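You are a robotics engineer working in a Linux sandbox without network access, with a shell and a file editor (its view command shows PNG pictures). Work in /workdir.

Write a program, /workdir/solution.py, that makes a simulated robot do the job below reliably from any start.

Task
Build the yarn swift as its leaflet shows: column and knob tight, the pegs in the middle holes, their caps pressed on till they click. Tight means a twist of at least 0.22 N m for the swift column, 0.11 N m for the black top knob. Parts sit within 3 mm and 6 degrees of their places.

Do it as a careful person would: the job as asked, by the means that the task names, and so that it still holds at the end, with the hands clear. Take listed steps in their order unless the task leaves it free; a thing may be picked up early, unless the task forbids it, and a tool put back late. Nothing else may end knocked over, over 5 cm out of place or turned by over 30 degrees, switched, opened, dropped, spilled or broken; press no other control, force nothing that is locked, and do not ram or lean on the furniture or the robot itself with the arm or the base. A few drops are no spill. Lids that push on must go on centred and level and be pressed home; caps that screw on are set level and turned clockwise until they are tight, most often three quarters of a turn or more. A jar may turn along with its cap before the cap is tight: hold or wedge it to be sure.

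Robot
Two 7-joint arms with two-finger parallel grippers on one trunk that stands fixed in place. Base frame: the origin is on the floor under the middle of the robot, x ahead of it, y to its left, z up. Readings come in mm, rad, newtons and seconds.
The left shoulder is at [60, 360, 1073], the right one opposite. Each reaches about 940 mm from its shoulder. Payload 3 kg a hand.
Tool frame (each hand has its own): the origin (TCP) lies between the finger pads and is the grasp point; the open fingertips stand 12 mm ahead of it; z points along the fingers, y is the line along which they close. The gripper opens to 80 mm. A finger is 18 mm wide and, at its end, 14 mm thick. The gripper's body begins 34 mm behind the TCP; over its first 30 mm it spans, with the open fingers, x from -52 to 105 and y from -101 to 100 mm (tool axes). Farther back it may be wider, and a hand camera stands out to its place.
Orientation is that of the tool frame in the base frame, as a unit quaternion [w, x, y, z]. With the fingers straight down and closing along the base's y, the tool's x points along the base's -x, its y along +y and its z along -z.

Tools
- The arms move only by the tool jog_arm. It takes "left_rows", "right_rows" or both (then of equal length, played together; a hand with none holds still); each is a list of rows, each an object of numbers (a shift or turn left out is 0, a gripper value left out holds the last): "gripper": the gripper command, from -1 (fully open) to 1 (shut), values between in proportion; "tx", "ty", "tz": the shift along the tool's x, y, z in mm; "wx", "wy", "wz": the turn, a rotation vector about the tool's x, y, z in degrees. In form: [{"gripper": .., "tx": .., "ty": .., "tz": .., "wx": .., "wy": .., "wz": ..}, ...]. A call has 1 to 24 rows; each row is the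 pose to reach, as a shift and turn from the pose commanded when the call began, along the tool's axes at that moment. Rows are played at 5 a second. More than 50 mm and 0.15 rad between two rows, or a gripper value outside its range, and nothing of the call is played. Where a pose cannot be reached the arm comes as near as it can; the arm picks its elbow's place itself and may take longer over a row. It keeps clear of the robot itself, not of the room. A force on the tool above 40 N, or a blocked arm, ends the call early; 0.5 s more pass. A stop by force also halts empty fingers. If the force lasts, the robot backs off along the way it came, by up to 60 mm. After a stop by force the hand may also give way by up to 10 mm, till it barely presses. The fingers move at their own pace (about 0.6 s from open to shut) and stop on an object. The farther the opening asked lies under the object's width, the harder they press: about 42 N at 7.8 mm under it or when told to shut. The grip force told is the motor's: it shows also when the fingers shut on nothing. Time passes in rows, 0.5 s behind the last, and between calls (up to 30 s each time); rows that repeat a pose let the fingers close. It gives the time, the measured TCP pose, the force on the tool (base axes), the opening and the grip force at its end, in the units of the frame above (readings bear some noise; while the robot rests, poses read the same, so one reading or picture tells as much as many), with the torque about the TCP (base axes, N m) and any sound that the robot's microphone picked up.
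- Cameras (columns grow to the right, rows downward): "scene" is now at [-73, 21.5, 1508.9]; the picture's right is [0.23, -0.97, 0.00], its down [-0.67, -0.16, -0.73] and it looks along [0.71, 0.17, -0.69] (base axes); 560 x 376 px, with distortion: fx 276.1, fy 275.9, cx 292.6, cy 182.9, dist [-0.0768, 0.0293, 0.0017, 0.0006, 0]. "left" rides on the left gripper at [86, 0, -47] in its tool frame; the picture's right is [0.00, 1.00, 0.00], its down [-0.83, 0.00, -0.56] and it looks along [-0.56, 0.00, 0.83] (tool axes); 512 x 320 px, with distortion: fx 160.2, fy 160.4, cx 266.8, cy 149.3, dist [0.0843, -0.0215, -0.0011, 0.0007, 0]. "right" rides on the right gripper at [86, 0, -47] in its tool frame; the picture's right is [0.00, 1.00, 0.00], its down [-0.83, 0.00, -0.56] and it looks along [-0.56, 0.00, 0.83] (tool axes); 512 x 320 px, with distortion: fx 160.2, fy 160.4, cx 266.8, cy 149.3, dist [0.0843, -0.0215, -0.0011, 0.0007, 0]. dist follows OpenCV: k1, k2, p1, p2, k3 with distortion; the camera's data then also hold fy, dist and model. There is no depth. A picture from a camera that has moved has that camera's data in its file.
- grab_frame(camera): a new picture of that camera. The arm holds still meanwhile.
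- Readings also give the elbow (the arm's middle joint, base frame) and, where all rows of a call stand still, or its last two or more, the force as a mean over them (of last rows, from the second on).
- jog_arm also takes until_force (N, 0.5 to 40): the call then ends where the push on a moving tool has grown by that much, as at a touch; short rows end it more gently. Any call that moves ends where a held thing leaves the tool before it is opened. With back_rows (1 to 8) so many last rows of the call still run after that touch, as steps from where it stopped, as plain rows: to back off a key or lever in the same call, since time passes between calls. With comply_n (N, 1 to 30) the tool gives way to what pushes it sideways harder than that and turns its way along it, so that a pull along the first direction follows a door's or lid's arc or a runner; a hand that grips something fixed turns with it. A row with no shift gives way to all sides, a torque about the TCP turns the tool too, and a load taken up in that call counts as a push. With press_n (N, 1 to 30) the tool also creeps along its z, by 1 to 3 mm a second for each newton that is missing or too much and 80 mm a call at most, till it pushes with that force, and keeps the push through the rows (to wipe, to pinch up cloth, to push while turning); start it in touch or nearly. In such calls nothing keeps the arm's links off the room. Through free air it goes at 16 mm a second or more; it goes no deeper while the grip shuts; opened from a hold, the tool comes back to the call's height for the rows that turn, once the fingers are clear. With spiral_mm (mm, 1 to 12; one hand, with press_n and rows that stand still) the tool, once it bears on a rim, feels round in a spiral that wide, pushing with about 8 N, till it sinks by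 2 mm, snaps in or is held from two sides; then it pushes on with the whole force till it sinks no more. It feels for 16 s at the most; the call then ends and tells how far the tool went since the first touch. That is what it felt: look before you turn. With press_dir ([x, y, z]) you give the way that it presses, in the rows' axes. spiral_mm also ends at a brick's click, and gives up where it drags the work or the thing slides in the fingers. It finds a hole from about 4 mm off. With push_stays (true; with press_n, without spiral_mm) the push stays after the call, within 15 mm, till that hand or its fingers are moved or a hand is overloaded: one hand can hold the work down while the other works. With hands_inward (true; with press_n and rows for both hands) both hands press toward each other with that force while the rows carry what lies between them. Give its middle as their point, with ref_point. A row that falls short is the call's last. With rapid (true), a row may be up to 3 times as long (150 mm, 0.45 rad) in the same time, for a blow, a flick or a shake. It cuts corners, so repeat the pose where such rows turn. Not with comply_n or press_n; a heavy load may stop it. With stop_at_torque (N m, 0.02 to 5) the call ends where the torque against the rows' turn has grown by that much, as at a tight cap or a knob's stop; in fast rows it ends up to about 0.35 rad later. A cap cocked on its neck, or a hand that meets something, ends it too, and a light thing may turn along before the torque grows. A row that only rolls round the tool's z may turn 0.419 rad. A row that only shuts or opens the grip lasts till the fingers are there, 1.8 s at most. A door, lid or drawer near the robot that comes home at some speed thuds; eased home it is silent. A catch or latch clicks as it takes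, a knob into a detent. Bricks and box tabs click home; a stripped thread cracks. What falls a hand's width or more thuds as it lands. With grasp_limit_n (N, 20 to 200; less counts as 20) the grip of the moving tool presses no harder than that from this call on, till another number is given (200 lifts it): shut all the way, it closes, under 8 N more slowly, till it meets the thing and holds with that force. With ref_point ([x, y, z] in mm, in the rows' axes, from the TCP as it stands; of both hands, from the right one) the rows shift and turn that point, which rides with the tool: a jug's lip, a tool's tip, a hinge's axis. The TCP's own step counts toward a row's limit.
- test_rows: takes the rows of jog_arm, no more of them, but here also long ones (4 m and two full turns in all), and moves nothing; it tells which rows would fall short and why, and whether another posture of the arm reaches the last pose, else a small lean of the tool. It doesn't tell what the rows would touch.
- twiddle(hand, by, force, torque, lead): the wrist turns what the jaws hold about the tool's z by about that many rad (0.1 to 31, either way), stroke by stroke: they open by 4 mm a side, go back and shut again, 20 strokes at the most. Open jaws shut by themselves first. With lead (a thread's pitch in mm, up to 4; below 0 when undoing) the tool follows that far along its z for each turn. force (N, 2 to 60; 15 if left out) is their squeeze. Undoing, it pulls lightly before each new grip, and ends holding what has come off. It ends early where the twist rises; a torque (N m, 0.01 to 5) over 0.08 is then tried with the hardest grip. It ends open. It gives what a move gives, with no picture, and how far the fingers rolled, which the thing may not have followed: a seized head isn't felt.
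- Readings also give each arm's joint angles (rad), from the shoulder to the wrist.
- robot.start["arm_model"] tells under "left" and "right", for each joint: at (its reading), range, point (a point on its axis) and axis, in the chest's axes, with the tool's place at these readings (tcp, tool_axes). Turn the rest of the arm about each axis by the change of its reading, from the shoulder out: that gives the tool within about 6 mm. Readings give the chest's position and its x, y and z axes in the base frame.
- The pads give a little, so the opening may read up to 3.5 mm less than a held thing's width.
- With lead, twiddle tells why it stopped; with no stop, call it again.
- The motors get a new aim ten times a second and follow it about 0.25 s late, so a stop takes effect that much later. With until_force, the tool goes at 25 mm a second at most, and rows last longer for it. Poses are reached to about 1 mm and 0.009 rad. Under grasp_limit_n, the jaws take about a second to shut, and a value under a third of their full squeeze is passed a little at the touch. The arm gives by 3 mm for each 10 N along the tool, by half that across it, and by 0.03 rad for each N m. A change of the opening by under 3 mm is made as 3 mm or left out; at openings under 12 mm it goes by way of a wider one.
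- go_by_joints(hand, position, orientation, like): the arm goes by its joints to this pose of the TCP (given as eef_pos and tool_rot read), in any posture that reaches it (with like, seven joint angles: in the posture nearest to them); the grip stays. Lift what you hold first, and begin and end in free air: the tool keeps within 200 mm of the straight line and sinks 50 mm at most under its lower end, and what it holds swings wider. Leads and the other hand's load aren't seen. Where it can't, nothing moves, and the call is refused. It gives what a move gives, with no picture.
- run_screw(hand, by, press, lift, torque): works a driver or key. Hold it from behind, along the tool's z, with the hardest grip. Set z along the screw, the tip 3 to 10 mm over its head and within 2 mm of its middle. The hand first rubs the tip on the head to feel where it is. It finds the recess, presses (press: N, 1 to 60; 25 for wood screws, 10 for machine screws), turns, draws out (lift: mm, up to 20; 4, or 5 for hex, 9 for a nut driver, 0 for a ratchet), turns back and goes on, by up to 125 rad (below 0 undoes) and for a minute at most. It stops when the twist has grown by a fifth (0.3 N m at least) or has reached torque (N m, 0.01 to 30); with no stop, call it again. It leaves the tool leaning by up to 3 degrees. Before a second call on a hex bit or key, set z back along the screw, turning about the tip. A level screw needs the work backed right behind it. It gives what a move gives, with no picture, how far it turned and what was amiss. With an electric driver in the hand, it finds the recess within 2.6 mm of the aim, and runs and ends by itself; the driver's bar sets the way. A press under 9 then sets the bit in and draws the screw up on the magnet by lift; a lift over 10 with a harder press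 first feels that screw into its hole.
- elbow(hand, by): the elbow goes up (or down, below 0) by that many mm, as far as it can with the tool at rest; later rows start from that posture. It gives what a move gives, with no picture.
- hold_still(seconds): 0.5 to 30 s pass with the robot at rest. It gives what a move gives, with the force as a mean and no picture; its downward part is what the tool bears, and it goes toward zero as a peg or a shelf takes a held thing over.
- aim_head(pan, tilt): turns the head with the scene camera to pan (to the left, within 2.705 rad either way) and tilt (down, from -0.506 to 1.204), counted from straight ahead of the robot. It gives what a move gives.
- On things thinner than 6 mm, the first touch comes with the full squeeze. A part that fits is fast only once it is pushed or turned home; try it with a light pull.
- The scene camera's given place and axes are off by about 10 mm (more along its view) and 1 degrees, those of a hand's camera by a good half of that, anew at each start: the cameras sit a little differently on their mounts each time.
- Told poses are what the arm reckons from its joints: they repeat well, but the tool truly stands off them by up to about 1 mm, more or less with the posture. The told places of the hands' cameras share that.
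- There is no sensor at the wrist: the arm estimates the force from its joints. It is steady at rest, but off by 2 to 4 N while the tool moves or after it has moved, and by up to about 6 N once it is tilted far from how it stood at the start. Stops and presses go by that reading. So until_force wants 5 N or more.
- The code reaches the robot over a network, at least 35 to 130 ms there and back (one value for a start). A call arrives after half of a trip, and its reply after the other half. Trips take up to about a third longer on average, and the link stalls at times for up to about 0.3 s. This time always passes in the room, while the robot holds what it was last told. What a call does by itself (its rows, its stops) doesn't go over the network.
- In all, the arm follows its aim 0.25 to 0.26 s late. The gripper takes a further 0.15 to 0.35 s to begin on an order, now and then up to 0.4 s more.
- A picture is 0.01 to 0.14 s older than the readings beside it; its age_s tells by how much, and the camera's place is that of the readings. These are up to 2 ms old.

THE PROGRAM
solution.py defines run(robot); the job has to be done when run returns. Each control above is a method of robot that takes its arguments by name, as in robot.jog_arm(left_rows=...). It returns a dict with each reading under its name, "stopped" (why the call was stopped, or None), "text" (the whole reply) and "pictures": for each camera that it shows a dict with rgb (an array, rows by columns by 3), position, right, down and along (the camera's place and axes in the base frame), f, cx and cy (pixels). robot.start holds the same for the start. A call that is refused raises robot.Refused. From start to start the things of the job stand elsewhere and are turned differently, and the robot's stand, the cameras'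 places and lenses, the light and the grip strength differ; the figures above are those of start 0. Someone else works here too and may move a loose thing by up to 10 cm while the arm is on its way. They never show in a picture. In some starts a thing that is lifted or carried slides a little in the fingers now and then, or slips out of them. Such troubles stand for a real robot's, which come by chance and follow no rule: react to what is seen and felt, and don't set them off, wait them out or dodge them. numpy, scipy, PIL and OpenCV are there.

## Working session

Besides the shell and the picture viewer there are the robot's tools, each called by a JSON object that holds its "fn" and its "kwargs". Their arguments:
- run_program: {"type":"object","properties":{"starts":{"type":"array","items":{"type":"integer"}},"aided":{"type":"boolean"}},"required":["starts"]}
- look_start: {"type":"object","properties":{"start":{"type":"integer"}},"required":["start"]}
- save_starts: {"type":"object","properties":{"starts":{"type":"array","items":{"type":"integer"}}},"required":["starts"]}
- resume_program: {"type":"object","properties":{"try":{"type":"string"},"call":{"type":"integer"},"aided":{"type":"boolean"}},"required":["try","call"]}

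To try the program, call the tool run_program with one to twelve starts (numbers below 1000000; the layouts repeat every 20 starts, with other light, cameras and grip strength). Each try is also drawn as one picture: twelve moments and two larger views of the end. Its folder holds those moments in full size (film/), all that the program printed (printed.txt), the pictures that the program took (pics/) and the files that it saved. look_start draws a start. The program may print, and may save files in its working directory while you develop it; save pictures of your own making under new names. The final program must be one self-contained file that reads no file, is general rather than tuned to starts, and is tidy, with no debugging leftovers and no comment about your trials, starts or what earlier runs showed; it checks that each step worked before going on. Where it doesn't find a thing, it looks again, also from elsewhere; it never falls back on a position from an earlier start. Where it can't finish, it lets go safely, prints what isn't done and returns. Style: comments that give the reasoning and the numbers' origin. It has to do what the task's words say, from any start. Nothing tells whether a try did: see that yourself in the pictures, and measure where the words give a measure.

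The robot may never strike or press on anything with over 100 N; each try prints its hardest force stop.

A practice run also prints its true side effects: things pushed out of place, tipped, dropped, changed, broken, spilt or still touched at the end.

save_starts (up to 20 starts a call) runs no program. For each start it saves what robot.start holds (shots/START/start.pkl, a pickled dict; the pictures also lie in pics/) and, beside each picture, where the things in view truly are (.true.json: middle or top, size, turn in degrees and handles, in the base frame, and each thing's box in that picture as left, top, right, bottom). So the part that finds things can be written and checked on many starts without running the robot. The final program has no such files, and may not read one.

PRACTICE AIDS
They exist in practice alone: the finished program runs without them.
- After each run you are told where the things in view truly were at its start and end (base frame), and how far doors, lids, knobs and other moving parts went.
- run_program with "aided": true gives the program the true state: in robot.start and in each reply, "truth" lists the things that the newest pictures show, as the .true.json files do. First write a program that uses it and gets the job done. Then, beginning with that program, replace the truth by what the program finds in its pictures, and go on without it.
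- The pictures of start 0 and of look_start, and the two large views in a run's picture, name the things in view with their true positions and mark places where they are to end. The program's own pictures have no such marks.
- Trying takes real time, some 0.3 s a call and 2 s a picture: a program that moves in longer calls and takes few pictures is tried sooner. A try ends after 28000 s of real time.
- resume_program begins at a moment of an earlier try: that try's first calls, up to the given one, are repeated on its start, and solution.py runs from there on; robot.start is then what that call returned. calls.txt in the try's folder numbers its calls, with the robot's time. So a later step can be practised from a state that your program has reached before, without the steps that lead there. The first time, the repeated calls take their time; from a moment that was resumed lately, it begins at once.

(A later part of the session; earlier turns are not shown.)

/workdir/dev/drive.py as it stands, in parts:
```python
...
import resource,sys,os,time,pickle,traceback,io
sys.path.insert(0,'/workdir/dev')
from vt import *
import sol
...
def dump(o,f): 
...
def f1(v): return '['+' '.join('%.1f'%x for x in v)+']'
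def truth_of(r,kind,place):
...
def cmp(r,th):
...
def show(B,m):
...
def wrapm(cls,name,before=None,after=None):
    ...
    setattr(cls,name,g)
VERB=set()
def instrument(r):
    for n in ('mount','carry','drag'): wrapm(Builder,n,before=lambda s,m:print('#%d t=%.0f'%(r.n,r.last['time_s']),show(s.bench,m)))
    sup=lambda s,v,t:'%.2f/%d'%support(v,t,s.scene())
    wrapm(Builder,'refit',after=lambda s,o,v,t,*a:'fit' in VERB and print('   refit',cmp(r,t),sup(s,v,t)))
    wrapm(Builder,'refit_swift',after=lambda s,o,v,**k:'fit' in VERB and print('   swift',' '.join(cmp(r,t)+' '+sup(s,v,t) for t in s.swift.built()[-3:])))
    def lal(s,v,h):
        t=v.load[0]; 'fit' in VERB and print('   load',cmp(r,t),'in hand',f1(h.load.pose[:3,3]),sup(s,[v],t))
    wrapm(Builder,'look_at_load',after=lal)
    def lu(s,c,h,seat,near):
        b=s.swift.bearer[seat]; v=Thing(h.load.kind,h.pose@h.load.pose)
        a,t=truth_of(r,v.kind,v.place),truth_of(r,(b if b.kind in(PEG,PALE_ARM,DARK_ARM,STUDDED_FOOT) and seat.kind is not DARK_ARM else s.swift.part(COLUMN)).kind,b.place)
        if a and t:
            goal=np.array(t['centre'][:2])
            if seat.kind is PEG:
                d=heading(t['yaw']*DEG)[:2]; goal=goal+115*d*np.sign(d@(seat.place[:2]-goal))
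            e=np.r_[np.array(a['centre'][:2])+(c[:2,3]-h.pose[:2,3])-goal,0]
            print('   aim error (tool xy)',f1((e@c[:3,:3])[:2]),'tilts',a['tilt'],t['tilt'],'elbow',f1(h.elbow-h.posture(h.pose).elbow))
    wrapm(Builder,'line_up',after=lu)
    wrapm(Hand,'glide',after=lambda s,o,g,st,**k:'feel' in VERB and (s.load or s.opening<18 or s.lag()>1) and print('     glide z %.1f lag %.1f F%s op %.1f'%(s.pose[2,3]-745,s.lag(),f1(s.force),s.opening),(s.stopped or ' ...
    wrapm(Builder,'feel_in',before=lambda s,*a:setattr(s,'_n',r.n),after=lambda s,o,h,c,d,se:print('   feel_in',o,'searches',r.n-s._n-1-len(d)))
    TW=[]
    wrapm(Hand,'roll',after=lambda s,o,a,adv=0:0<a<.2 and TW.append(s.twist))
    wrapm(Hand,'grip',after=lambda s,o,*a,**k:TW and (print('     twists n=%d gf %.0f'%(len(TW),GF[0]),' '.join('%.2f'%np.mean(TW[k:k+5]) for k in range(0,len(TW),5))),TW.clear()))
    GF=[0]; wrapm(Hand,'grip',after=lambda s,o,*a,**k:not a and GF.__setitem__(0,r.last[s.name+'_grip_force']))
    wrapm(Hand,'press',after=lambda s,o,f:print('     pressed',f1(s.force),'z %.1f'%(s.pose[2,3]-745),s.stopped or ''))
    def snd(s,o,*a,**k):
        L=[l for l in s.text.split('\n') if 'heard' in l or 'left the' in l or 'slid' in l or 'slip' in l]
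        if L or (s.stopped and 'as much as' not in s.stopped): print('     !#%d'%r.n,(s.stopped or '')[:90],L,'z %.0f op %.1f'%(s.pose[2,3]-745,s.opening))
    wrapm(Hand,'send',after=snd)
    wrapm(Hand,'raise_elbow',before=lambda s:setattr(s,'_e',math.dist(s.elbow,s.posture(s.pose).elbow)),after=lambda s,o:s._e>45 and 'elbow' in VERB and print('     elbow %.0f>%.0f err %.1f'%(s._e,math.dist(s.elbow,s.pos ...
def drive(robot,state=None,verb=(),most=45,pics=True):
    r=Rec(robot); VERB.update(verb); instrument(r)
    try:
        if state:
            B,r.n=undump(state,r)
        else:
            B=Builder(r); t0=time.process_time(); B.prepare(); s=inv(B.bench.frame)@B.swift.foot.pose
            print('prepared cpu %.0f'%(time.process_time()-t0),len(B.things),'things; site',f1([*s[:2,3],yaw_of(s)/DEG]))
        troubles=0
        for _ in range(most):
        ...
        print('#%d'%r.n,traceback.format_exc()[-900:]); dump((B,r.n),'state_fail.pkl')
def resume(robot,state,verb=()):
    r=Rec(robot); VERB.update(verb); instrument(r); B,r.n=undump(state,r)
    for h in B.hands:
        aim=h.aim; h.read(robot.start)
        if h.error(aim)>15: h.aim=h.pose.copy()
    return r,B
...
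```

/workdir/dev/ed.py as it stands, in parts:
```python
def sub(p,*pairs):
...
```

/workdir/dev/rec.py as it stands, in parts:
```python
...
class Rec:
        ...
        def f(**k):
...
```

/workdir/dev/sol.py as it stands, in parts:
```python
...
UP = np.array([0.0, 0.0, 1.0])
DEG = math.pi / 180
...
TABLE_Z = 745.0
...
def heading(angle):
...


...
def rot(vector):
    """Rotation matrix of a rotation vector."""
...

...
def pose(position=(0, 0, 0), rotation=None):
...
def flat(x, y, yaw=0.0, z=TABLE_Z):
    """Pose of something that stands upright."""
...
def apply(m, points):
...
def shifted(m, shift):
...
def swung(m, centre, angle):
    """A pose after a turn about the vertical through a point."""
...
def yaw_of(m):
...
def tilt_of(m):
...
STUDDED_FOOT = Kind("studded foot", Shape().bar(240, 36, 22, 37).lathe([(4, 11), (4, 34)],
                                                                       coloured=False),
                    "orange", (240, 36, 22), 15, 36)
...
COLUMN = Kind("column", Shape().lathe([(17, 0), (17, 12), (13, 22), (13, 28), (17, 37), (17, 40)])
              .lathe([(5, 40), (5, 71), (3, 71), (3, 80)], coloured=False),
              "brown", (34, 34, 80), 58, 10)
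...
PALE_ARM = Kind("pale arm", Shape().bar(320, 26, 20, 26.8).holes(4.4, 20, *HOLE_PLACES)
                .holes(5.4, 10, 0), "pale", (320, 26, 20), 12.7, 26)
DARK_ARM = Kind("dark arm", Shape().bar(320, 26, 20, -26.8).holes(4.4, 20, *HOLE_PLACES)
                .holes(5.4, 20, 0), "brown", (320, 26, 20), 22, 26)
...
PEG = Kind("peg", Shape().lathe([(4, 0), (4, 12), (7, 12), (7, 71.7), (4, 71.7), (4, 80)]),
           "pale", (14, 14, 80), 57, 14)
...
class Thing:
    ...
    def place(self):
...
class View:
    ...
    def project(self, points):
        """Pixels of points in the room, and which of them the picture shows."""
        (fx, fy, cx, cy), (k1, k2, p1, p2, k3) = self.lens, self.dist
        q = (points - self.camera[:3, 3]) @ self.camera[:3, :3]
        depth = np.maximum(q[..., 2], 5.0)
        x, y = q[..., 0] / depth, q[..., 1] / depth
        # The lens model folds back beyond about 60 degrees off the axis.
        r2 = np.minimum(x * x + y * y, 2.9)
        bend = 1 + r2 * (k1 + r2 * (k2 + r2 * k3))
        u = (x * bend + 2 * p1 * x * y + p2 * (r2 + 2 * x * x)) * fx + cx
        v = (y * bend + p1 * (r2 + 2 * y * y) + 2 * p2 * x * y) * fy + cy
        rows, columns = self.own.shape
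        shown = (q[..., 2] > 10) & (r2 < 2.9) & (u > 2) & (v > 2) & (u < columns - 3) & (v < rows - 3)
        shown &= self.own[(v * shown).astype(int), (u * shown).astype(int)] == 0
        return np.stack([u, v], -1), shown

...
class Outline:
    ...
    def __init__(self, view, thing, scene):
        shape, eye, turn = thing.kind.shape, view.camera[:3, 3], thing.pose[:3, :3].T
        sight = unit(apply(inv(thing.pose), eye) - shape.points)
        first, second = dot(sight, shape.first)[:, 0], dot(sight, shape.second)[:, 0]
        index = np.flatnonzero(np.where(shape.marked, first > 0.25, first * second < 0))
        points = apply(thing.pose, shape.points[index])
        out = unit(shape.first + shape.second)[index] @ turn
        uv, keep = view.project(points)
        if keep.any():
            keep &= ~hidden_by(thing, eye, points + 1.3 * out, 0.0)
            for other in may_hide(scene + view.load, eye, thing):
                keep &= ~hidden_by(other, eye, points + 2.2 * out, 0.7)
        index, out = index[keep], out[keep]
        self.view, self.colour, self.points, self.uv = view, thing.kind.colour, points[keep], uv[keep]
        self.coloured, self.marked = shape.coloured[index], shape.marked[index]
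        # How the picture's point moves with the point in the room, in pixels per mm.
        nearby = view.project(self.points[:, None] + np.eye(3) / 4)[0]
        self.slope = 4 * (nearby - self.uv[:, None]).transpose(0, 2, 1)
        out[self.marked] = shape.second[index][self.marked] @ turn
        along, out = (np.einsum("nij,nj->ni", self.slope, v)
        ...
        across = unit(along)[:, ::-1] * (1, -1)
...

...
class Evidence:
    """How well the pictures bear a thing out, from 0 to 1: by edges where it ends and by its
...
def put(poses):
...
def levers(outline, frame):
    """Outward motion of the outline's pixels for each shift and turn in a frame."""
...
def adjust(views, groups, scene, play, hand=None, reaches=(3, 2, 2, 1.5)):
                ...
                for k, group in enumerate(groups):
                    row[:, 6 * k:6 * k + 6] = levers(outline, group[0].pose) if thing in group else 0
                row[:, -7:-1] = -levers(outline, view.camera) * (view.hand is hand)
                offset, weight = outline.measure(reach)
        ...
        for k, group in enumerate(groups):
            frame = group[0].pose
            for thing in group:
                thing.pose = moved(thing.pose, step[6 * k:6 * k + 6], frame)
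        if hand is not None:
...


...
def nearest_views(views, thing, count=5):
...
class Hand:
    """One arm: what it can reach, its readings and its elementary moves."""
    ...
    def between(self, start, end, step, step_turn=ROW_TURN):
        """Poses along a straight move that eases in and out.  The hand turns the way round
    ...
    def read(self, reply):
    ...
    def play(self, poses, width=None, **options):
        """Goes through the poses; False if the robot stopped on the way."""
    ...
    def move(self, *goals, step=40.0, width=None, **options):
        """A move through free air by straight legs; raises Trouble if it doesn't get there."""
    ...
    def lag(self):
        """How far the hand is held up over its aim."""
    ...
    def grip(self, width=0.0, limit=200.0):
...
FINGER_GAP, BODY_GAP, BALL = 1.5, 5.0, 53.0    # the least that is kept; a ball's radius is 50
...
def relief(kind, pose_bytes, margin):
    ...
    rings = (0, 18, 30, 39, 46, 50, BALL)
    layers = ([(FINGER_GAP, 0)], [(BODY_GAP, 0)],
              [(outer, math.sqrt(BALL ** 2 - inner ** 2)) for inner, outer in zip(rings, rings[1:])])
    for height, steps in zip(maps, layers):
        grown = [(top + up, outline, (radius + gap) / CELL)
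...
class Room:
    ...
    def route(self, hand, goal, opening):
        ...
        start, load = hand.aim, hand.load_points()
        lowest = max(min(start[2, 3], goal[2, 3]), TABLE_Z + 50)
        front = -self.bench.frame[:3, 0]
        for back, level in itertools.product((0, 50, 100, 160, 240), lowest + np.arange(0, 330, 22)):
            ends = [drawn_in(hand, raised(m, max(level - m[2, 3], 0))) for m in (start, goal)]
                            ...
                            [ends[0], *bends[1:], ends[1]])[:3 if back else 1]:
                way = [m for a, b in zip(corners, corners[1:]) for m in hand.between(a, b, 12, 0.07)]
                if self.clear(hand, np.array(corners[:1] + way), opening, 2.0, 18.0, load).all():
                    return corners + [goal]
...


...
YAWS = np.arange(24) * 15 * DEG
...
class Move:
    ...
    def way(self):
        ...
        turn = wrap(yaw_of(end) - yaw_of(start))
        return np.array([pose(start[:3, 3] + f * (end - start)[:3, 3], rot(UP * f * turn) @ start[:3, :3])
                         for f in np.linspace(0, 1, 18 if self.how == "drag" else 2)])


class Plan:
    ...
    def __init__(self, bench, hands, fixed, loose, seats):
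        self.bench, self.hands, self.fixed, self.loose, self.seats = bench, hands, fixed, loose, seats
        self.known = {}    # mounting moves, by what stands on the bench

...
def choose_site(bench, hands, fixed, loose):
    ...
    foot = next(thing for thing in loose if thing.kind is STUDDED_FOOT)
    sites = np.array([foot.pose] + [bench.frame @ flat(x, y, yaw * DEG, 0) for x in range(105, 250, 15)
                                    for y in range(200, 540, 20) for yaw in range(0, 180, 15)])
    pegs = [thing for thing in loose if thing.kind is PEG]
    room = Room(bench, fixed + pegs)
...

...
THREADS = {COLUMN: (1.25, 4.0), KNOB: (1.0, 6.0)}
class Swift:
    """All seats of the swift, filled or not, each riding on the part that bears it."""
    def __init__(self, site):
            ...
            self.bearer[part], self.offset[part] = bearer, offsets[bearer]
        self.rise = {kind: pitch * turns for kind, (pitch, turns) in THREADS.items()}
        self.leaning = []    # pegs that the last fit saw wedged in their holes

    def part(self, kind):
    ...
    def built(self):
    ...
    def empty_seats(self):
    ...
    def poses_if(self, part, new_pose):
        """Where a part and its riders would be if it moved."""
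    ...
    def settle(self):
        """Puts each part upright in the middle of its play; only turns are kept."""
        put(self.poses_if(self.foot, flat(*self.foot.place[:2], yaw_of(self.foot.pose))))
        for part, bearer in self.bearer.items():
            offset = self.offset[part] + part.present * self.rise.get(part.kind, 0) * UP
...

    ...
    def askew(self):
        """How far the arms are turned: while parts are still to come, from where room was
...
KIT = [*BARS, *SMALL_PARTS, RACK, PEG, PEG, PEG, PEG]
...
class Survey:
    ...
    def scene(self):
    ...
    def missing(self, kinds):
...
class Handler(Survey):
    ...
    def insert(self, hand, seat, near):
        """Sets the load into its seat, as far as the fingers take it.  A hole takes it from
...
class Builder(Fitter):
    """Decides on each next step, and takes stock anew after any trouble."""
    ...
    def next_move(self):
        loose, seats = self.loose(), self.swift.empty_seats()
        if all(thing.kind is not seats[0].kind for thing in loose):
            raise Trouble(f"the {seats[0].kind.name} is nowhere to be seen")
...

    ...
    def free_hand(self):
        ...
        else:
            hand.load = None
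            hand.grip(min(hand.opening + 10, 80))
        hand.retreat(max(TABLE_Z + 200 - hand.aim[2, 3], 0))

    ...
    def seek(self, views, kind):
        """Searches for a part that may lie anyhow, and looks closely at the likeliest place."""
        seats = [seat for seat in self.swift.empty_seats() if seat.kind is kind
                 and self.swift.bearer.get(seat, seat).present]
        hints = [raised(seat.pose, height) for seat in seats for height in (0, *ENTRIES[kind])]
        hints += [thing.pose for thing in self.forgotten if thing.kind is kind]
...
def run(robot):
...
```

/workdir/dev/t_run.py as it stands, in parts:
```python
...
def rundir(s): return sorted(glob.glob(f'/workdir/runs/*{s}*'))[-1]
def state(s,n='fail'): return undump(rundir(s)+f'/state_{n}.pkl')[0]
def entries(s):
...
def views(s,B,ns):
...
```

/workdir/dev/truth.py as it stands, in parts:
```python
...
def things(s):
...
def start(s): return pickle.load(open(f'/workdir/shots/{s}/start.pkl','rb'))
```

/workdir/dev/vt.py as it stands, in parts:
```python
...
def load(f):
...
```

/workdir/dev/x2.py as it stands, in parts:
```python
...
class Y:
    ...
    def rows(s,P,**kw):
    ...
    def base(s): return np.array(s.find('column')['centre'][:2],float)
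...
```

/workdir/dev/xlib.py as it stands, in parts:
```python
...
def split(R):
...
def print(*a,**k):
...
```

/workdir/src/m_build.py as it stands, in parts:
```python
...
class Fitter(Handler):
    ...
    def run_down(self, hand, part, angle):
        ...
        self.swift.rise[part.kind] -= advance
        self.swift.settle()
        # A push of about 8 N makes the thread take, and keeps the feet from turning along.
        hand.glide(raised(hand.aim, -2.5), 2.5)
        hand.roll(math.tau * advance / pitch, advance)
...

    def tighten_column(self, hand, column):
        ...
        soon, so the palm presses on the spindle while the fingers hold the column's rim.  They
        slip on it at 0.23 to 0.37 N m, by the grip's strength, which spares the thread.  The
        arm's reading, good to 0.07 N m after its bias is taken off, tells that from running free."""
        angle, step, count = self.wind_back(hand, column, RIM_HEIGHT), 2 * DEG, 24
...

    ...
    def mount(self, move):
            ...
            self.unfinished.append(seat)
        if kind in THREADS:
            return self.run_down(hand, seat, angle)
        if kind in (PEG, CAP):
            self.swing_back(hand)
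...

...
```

```bash
cd /workdir/dev && python3 - <<'E'
import sys; sys.path.insert(0,'/workdir/dev')
from ed import *
sub('j_swift.py','''        put(self.poses_if(self.foot, flat(*self.foot.place[:2], yaw_of(self.foot.pose))))
''','''        base = self.foot.pose if self.foot.present else self.site
        put(self.poses_if(self.foot, flat(*base[:2, 3], yaw_of(base))))
''','{kind: pitch * turns for kind, (pitch, turns) in THREADS.items()}','{kind: math.prod(thread) for kind, thread in THREADS.items()}    # left to screw')
sub('m_build.py','''        if kind in THREADS:
            return self.run_down''','''        if kind in THREADS:
            self.swift.rise[kind] = math.prod(THREADS[kind])
            return self.run_down''','''        slip on it at 0.23 to 0.37 N m, by the grip's strength, which spares the thread.  The
        arm's reading, good to 0.07 N m after its bias is taken off, tells that from running free."""''','''        slip on it at 0.23 to 0.37 N m, by the grip's strength, which spares the thread.  With
        its bias taken off, the arm's reading is good to 0.07 N m and tells that from free play."""''')
sub('n_run.py','''        loose, seats = self.loose(), self.swift.empty_seats()
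''','''        self.swift.settle()
        loose, seats = self.loose(), self.swift.empty_seats()
''','''        seats = [seat for seat in self.swift.empty_seats() if seat.kind is kind
                 and self.swift.bearer.get(seat, seat).present]
''','''        empty = self.swift.empty_seats()
        seats = [seat for seat in empty if seat.kind is kind is empty[0].kind is not STUDDED_FOOT]
''','''            hand.load = None
            hand.grip(min''','''            self.forgotten += [move.thing] if hand.load else []
            hand.load = None
            hand.grip(min''')
sub('c_view.py','''        shown = (q[..., 2] > 10) & (r2 < 2.9) & (u > 2) & (v > 2) & (u < columns - 3) & (v < rows - 3)
''','''        shown = (q[..., 2] > 10) & (r2 < 2.9) & (u > 2) & (u < columns - 3)
        shown &= (v > 2) & (v < rows - 3)
''')
sub('d_fit.py','''        self.view, self.colour, self.points, self.uv = view, thing.kind.colour, points[keep], uv[keep]
''','''        self.view, self.colour = view, thing.kind.colour
        self.points, self.uv = points[keep], uv[keep]
''','''                    row[:, 6 * k:6 * k + 6] = levers(outline, group[0].pose) if thing in group else 0
''','''                    frame = group[0].pose
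                    row[:, 6 * k:6 * k + 6] = levers(outline, frame) if thing in group else 0
''')
sub('h_room.py','''    layers = ([(FINGER_GAP, 0)], [(BODY_GAP, 0)],
              [(outer, math.sqrt(BALL ** 2 - inner ** 2)) for inner, outer in zip(rings, rings[1:])])
    for height, steps in zip(maps, layers):''','''    ball = [(outer, math.sqrt(BALL ** 2 - inner ** 2)) for inner, outer in zip(rings, rings[1:])]
    for height, steps in zip(maps, ([(FINGER_GAP, 0)], [(BODY_GAP, 0)], ball)):''','''        lowest = max(min(start[2, 3], goal[2, 3]), TABLE_Z + 50)
''','''        levels = max(min(start[2, 3], goal[2, 3]), TABLE_Z + 50) + np.arange(0, 330, 22)
''','lowest + np.arange(0, 330, 22)):','levels):','''                way = [m for a, b in zip(corners, corners[1:]) for m in hand.between(a, b, 12, 0.07)]
''','''                way = [m for leg in zip(corners, corners[1:]) for m in hand.between(*leg, 12, 0.07)]
''')
sub('i_plan.py','''        return np.array([pose(start[:3, 3] + f * (end - start)[:3, 3], rot(UP * f * turn) @ start[:3, :3])
''','''        return np.array([shifted(swung(start, start[:3, 3], f * turn), f * (end - start)[:3, 3])
''','''        self.bench, self.hands, self.fixed, self.loose, self.seats = bench, hands, fixed, loose, seats
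''','''        self.bench, self.hands = bench, hands
        self.fixed, self.loose, self.seats = fixed, loose, seats
''','''    sites = np.array([foot.pose] + [bench.frame @ flat(x, y, yaw * DEG, 0) for x in range(105, 250, 15)
                                    for y in range(200, 540, 20) for yaw in range(0, 180, 15)])
''','''    grid = itertools.product(range(105, 250, 15), range(200, 540, 20), YAWS[:12])
    sites = np.array([foot.pose] + [bench.frame @ flat(x, y, yaw, 0) for x, y, yaw in grid])
''')
s=open('drive.py').read()
a=s.index('VERB=set()'); b=s.index('def resume')
new='''VERB=set()
def tilted(r): return [(t['name'],t['centre'],t['tilt']) for t in r.all.values() if t['tilt']>3]
def instrument(r):
    sol.print=print
    for n in ('mount','carry','drag'): wrapm(Builder,n,before=lambda s,m:print('#%d t=%.0f'%(r.n,r.last['time_s']),show(s.bench,m)))
    wrapm(Builder,'finish',before=lambda s,p:print('#%d t=%.0f finish'%(r.n,r.last['time_s']),p.kind.name))
    def sup(s,v,t):
        e=Evidence(v,t,s.scene()); return '%.2f*%.2f/%d'%(e.edges,e.colour,e.seen)
    wrapm(Builder,'refit',after=lambda s,o,v,t,*a:'fit' in VERB and print('   refit',cmp(r,t),sup(s,v,t)))
    wrapm(Builder,'refit_swift',after=lambda s,o,v,*k:'fit' in VERB and print('   swift',' '.join(cmp(r,t)+' '+sup(s,v,t) for t in (k or s.swift.built()[:1]+s.swift.built()[1:][-2:])),'LEANING' if s.swift.leaning else ''))
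    def lal(s,v,h,**k):
        t=v.load[0]; 'fit' in VERB and print('   load',cmp(r,t),'in hand',f1(h.load.pose[:3,3]),sup(s,[v],t))
    wrapm(Builder,'look_at_load',after=lal)
    def lu(s,c,h,seat,near):
        b=s.swift.bearer[seat]; v=Thing(h.load.kind,h.pose@h.load.pose)
        a,t=truth_of(r,v.kind,v.place),truth_of(r,(b if b.kind in(PEG,PALE_ARM,DARK_ARM,STUDDED_FOOT) and seat.kind is not DARK_ARM else s.swift.part(COLUMN)).kind,b.place)
        if a and t:
            goal=np.array(t['centre'][:2])
            if seat.kind is PEG:
                d=heading(t['yaw']*DEG)[:2]; goal=goal+115*d*np.sign(d@(seat.place[:2]-goal))
            e=np.r_[np.array(a['centre'][:2])+(c[:2,3]-h.pose[:2,3])-goal,0]
            print('   aim error (tool xy)',f1((e@c[:3,:3])[:2]),'tilts',a['tilt'],t['tilt'],'seat tilt %.1f'%(tilt_of(seat.pose)/DEG))
    wrapm(Builder,'line_up',after=lu)
    wrapm(Hand,'glide',after=lambda s,o,g,st,**k:'feel' in VERB and (s.load or s.opening<18 or s.lag()>1) and print('     glide z %.1f lag %.1f F%s op %.1f'%(s.pose[2,3]-745,s.lag(),f1(s.force),s.opening),(s.stopped or '')[:30]))
    wrapm(Builder,'feel_in',before=lambda s,*a:setattr(s,'_n',r.n),after=lambda s,o,h,c,d,se:print('   feel_in',o,'searches',r.n-s._n-1-len(d)))
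    wrapm(Hand,'mean_twist',after=lambda s,o,*a:print('     mean twist %.3f gf %.0f'%(o,r.last[s.name+'_grip_force'])))
    wrapm(Builder,'tighten_knob',before=lambda s,*a:setattr(s,'_n',r.n),after=lambda s,o,h,k:print('   knob',o,'steps',(r.n-s._n-10)//2,cmp(r,k),cmp(r,s.swift.foot),'feet %.1f askew %.1f'%(yaw_of(inv(s.swift.site)@s.swift.foot.pose)/DEG,s.swift.askew()/DEG)))
    wrapm(Hand,'press',after=lambda s,o,*a:print('     pressed',o,f1(s.force),'z %.1f'%(s.pose[2,3]-745),s.stopped or ''))
    def snd(s,o,*a,**k):
        L=[l for l in r.last['text'].split('\\n') if 'heard' in l or 'left the' in l or 'slid' in l or 'slip' in l]
        if L or (s.stopped and 'as much as' not in s.stopped): print('     !#%d'%r.n,(s.stopped or '')[:90],[l[:40] for l in L],'z %.0f op %.1f'%(s.pose[2,3]-745,s.opening))
    wrapm(Hand,'send',after=snd)
    wrapm(Builder,'prepare',after=lambda B,o:print('prepared cpu %.0f'%time.process_time(),len(B.things),'things; site',f1([*(inv(B.bench.frame)@B.swift.site)[:2,3],yaw_of(inv(B.bench.frame)@B.swift.site)/DEG])))
    def sk(B,o,v,kind):
        t=B.things[-1]; print('   #%d seek'%r.n,kind.name,'->',len(B.things)>B._c and (cmp(r,t),f1(apply(inv(B.bench.frame),t.middle)),'fallen' if t.fallen else '',t in B.swift.parts,sup(B,nearest_views(v,t),t)))
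    wrapm(Builder,'seek',before=lambda B,*a:setattr(B,'_c',len(B.things)),after=sk)
    wrapm(Builder,'take_stock',after=lambda B,o:print('   #%d stock; missing'%r.n,[k.name for k in B.missing(KIT)],'| tilted:',tilted(r)))
    wrapm(Builder,'inspect',after=lambda B,o:print('   inspected askew %.1f'%(B.swift.askew()/DEG),[cmp(r,p) for p in B.swift.parts if p.kind is PEG]))
    step=Builder.step
    def st(B):
        dump((B,r.n),'state_%d.pkl'%r.n)
        try: step(B)
        except Exception as e:
            print('#%d TROUBLE'%r.n,repr(e)[:150],'@',[f.name for f in traceback.extract_tb(e.__traceback__) if f.name not in('g','st')][1:]); dump((B,r.n),'trouble_%d.pkl'%r.n)
            if not isinstance(e,Trouble): print(traceback.format_exc()[-900:])
            raise
    Builder.step=st
def dropper(r,drops):
    """opens the fingers in the middle of a loaded move; drops = list of (kind name, nth take of that kind, fraction)"""
    takes={}; wrapm(Builder,'take',after=lambda B,o,m:takes.__setitem__(m.thing.kind.name,takes.get(m.thing.kind.name,0)+1))
    send=Hand.send
    def s2(h,rows,**o):
        for d in drops:
            far=math.hypot(rows[-1].get('tx',0),rows[-1].get('ty',0))
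            if h.load and h.load.kind.name==d[0] and takes.get(d[0])==d[1] and far>55 and len(rows)>3:
                drops.remove(d); k=int(d[2]*(len(rows)-3)); rows=[dict(x) for x in rows[:k+4]]; rows[k]['gripper']=1-(h.load.kind.grip_width+8)/40
                send(h,rows,**o); print('   DROP',d,'z %.0f'%(h.pose[2,3]-745)); h.stopped='dropped for the test'; return
        send(h,rows,**o)
    Hand.send=s2
def drive(robot,verb=(),drops=None,troubles=6,until=None):
    r=Rec(robot); VERB.update(verb); instrument(r); sol.MOST_TROUBLES=troubles
    if drops: dropper(r,drops)
    if until:
        step=Builder.step
        def st(B):
            step(B); B.done=B.done or until(B)
        Builder.step=st
    try: sol.run(r)
    except Exception: print('#%d'%r.n,traceback.format_exc()[-600:])
    print('END #%d t=%.0f cpu %.0f mem %d'%(r.n,r.last['time_s'],time.process_time(),resource.getrusage(0).ru_maxrss//1024))
'''
open('drive.py','w').write(s[:a]+new+s[b:])
E
sed -i 's/^from vt import \*$/from vt import */' drive.py; sh build.sh; python3 -c "import drive"; awk 'length>100{print FILENAME": "FNR": "length}' ../src/*.py; cat ../solution.py; cat > lint.py <<'E'
import ast,builtins,sys,re
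src=open(sys.argv[1] if sys.argv[1:] else '/workdir/dev/sol.py').read(); T=ast.parse(src)
import symtable
def walk(t,out):
    for s in t.get_symbols():
        if s.is_global() and s.is_referenced(): out.add(s.get_name())
        if t.get_type()=='function' and s.is_local() and s.is_assigned() and not s.is_referenced() and not s.is_parameter() and s.get_name()!='_' and not any(s.get_name() in [x.get_name() for x in c.get_symbols()] for c in t.get_children()): print('unused local',t.get_name(),s.get_name())
    for c in t.get_children(): walk(c,out)
top=symtable.symtable(src,'s','exec'); used=set(); walk(top,used); defined={s.get_name() for s in top.get_symbols() if s.is_assigned() or s.is_imported()}
print('undefined',[n for n in used if n not in defined and not hasattr(builtins,n)])
print('unused',[n for n in defined if len(re.findall(r'\b'+n+r'\b',src))<2])
meths={f.name for c in ast.walk(T) if isinstance(c,ast.ClassDef) for f in c.body if isinstance(f,ast.FunctionDef)}
print('unused methods',[m for m in meths if not re.search(r'\.'+m+r'\b',src) and m!='__init__'])
attrs={n.attr for n in ast.walk(T) if isinstance(n,ast.Attribute) and isinstance(n.ctx,ast.Store)}|meths|{f.target.id for c in ast.walk(T) if isinstance(c,ast.ClassDef) for f in c.body if isinstance(f,ast.AnnAssign)}
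print('unknown attrs',{n.attr for n in ast.walk(T) if isinstance(n,ast.Attribute) and n.attr not in attrs and (isinstance(n.value,ast.Name) and n.value.id in('self','hand','swift','thing','move','room','view','plan','kind','seat','part','evidence') or isinstance(n.value,ast.Attribute) and n.value.attr in('swift','kind','bench','hand','load'))})
E
python3 lint.py
```

```text
import sys
sys.path.insert(0,'/workdir/dev')
from drive import drive
def run(robot): drive(robot,verb=('fit','feel','elbow'))
unused local genexpr d
unused local likeness light
unused local likeness saturation
unused local likeliest_bench fields
unused local likeliest_bench warp
unused local fallen_guesses side
unused local find_fallen fit
unused local find_fallen loose
unused local relief steps
unused local clear back
unused local route front
unused local route level
unused local moving_grips turns
unused local way turn
unused local things_at step
unused local things_at many
unused local placings poses
unused local placings askew
unused local mounts room
unused local mounts opening
unused local mounts thing
unused local mounts is_covered
unused local mounts starts
unused local spot_costs taken
unused local choose_site can
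unused local poses_if change
unused local look_near x
unused local look_near y
unused local look_near bearing
unused local more_views yaw
unused local press_flush caught
undefined ['self']
unused []
unused methods []
unknown attrs set()
```

```bash
cd /workdir/dev && sed -i '/unused local/d' lint.py && python3 - <<'E'
import ast
T=ast.parse(open('sol.py').read())
for f in ast.walk(T):
    if isinstance(f,ast.FunctionDef) and f.col_offset<=4 and not any(a.arg=='self' for a in f.args.args) and any(isinstance(n,ast.Name) and n.id=='self' for n in ast.walk(f)): print(f.name,f.lineno)
E
grep -n "^def on_bench" -B6 -A12 ../src/i_plan.py; grep -n "class Plan" -A32 ../src/i_plan.py
```

```text
85-        tips = apply(release @ grip, finger_points(kind.grip_width))[:, 2].min()
86-        found.append((grip[None], 3 * abs(last - inner) / DEG + abs(tilt) / DEG,
87-                      raised(release, max(1 - tips, 0))))
88-    return zip(*found)
89-
90-
91:def on_bench(bench, poses, points):
92-    spread = (inv(bench.frame) @ poses)[:, :2] @ np.insert(points, 3, 1, axis=1).T
93-    return (spread.min((1, 2)) > 0) & (spread[:, 1].max(1) < TABLE_WIDTH)
94-
95-
96-def opening_for(kind, bench):
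97-    return kind.grip_width + 8 + 3 * bench.margin
98-
99-
100-@dataclass
101-class Move:
102-    hand: Hand
103-    thing: Thing
119:class Plan:
120-    """Decides what to do next.  The bench is crowded and partly beyond an upright hand's reach,
121-    so it looks ahead to each part's turn; a part that couldn't be mounted from where it lies
122-    is first moved to where it can."""
123-
124-    def __init__(self, bench, hands, fixed, loose, seats):
125-        self.bench, self.hands = bench, hands
126-        self.fixed, self.loose, self.seats = fixed, loose, seats
127-        self.known = {}    # mounting moves, by what stands on the bench
128-
129-    def after(self, move):
130-        plan = copy.copy(self)
131-        plan.loose = [thing for thing in self.loose if thing is not move.thing]
132-        if move.how == "mount":
133-            plan.fixed = self.fixed + [move.target]
134-            plan.seats = [seat for seat in self.seats if seat is not move.target]
135-        else:
136-            plan.loose.append(move.target)
137-        return plan
138-
139-    def things_at(self, kind):
140-        """What else stands there at a kind's turn; of pegs and caps, any may be the last."""
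141-        step, many = ORDER.index(kind), len(SEATS[kind]) > 1
142-        return (self.fixed + [seat for seat in self.seats if ORDER.index(seat.kind) < step + many]
143-                + [thing for thing in self.loose if ORDER.index(thing.kind) > step - many])
144-
145-    def placings(self, seat, room):
146-        """For each hand that can work at a seat, the tool's pose there."""
147-        kind = seat.kind
148-        if kind.is_bar:
149-            wings = ground(kind, 6, 1)
150-            if room.riding(seat.pose[None], wings[np.abs(wings[:, 0]) > 34], 1)[0] < 0:
151-                return {}
```

```bash
cd /workdir/dev && cat > t_lean.py <<'E'
from t_run import *
def fresh(B):
    S=Swift(B.swift.foot.pose)
    for a,b in zip(S.parts,B.swift.parts): a.pose,a.present=b.pose,b.present
    S.rise={COLUMN:0,KNOB:0}; B.things=[t for t in B.things if t not in B.swift.parts]+S.built(); B.swift=S
for s in sys.argv[1:]:
    ns=sorted(int(f.split('_')[-1][:-4]) for f in glob.glob(rundir(s)+'/state_[0-9]*.pkl')); E=list(entries(s)); out=[]
    for n in ns:
        B=state(s,n); fresh(B); S=B.swift
        if not any(p.kind is PEG for p in S.built()): continue
        e=[e for e in E if e[0]<=n][-1]; v=views(s,B,[e[0]]); t0=time.time(); S.fit(v,B.scene()); dt=time.time()-t0
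        class r: truth=v[0].truth
        row=[]
        for p in S.built():
            if p.kind is PEG:
                ev=Evidence(v,p,B.scene()); t=truth_of(r,PEG,p.place); t=t if t and math.dist(t['centre'][:2],p.place[:2])<20 else None
                row.append('%s%.0f/%s %.2f/%d'%('*'*(p in S.leaning),tilt_of(p.pose)/DEG,t and t['tilt'],ev.edges,ev.seen))
        print(s,n,'%.1fs'%dt,' | '.join(row),flush=True)
E
export OMP_NUM_THREADS=1; python3 t_lean.py 035_start160 035_start170 > /tmp/a.txt 2>&1 & python3 t_lean.py 035_start166 035_start165 035_start173 > /tmp/b.txt 2>&1; wait; cat /tmp/a.txt /tmp/b.txt
```

```text
035_start160 614 0.7s 1/0 0.66/97
035_start160 636 0.6s 0/0 0.00/0 | 1/0 0.72/98
035_start160 671 0.3s 1/None 0.00/0 | 1/0 0.00/0
035_start160 691 0.6s 0/None 0.00/0 | 0/0 0.00/0 | 1/0 0.73/99
035_start160 710 0.9s 0/0 0.73/49 | 1/0 0.73/39 | 1/0 0.64/50 | 0/0 0.79/98
035_start160 741 0.9s 0/0 0.72/44 | 1/0 0.76/39 | 0/0 0.67/28 | 1/0 0.66/20
035_start160 773 1.2s 2/6 0.77/43 | 1/1 0.69/27 | 1/1 0.48/39 | *6/4 0.77/37
035_start160 808 0.5s 1/None 0.00/0 | 1/0 0.00/0 | 0/0 0.77/34 | 1/0 0.00/0
035_start160 840 0.6s 1/None 0.00/0 | 1/1 0.43/3 | 1/1 0.65/44 | 1/0 0.00/0
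035_start170 578 0.7s 1/0 0.74/101
035_start170 598 0.6s 2/0 0.61/51 | 1/0 0.87/103
035_start170 618 0.2s 0/0 0.00/0 | 0/0 0.00/0
035_start170 639 0.5s 0/0 0.00/0 | 0/0 0.00/0 | 1/0 0.69/104
035_start170 661 0.6s 0/0 0.00/0 | 1/0 0.00/0 | 0/0 0.00/0 | 1/0 0.83/102
035_start166 640 0.5s 1/0 0.67/107
035_start166 659 0.5s 1/0 0.59/44 | 1/0 0.82/106
035_start166 678 0.4s 0/0 0.00/0 | 0/0 0.00/0 | 1/0 0.64/107
035_start166 697 0.4s 1/0 0.00/0 | 1/0 0.00/0 | 1/0 0.00/0 | 2/0 0.78/109
035_start166 727 0.5s 0/0 0.00/0 | 1/0 0.55/44 | 0/0 0.00/0 | 0/0 0.00/0
035_start166 759 0.8s 0/0 0.82/43 | 2/0 0.61/16 | 1/0 0.70/40 | 0/0 0.66/31
035_start166 790 0.6s 1/0 0.00/0 | 1/0 0.00/0 | 1/0 0.55/43 | 1/0 0.00/0
035_start165 456 0.6s 3/0 0.67/103
035_start165 475 0.6s 2/0 0.70/39 | 0/0 0.52/102
035_start165 499 0.6s 1/0 0.58/96 | 2/0 0.56/40 | 2/0 0.53/38
035_start165 519 0.7s 1/0 0.15/1 | 0/0 0.00/0 | 0/0 0.71/14 | 0/0 0.67/98
035_start165 551 0.6s 0/0 0.00/0 | 1/0 0.56/42 | 0/0 0.00/0 | 0/0 0.00/0
035_start165 581 1.1s *11/16 0.57/30 | 1/0 0.75/20 | 1/0 0.53/42 | 1/0 0.76/28
035_start165 614 0.8s *14/16 0.66/119 | 0/0 0.00/0 | 0/0 0.00/0 | 0/0 0.34/2
035_start165 649 1.0s *15/16 0.70/118 | 0/0 0.00/0 | 0/0 0.00/0 | 0/0 0.44/3
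035_start165 682 1.1s *14/16 0.65/116 | 0/0 0.00/0 | 0/0 0.00/0 | 0/0 0.44/3
035_start165 715 1.2s *14/16 0.65/117 | 0/0 0.00/0 | 1/0 0.00/0 | 0/0 0.34/2
035_start173 613 0.4s 1/0 0.69/96
035_start173 633 0.4s 2/0 0.59/49 | 0/0 0.81/96
```

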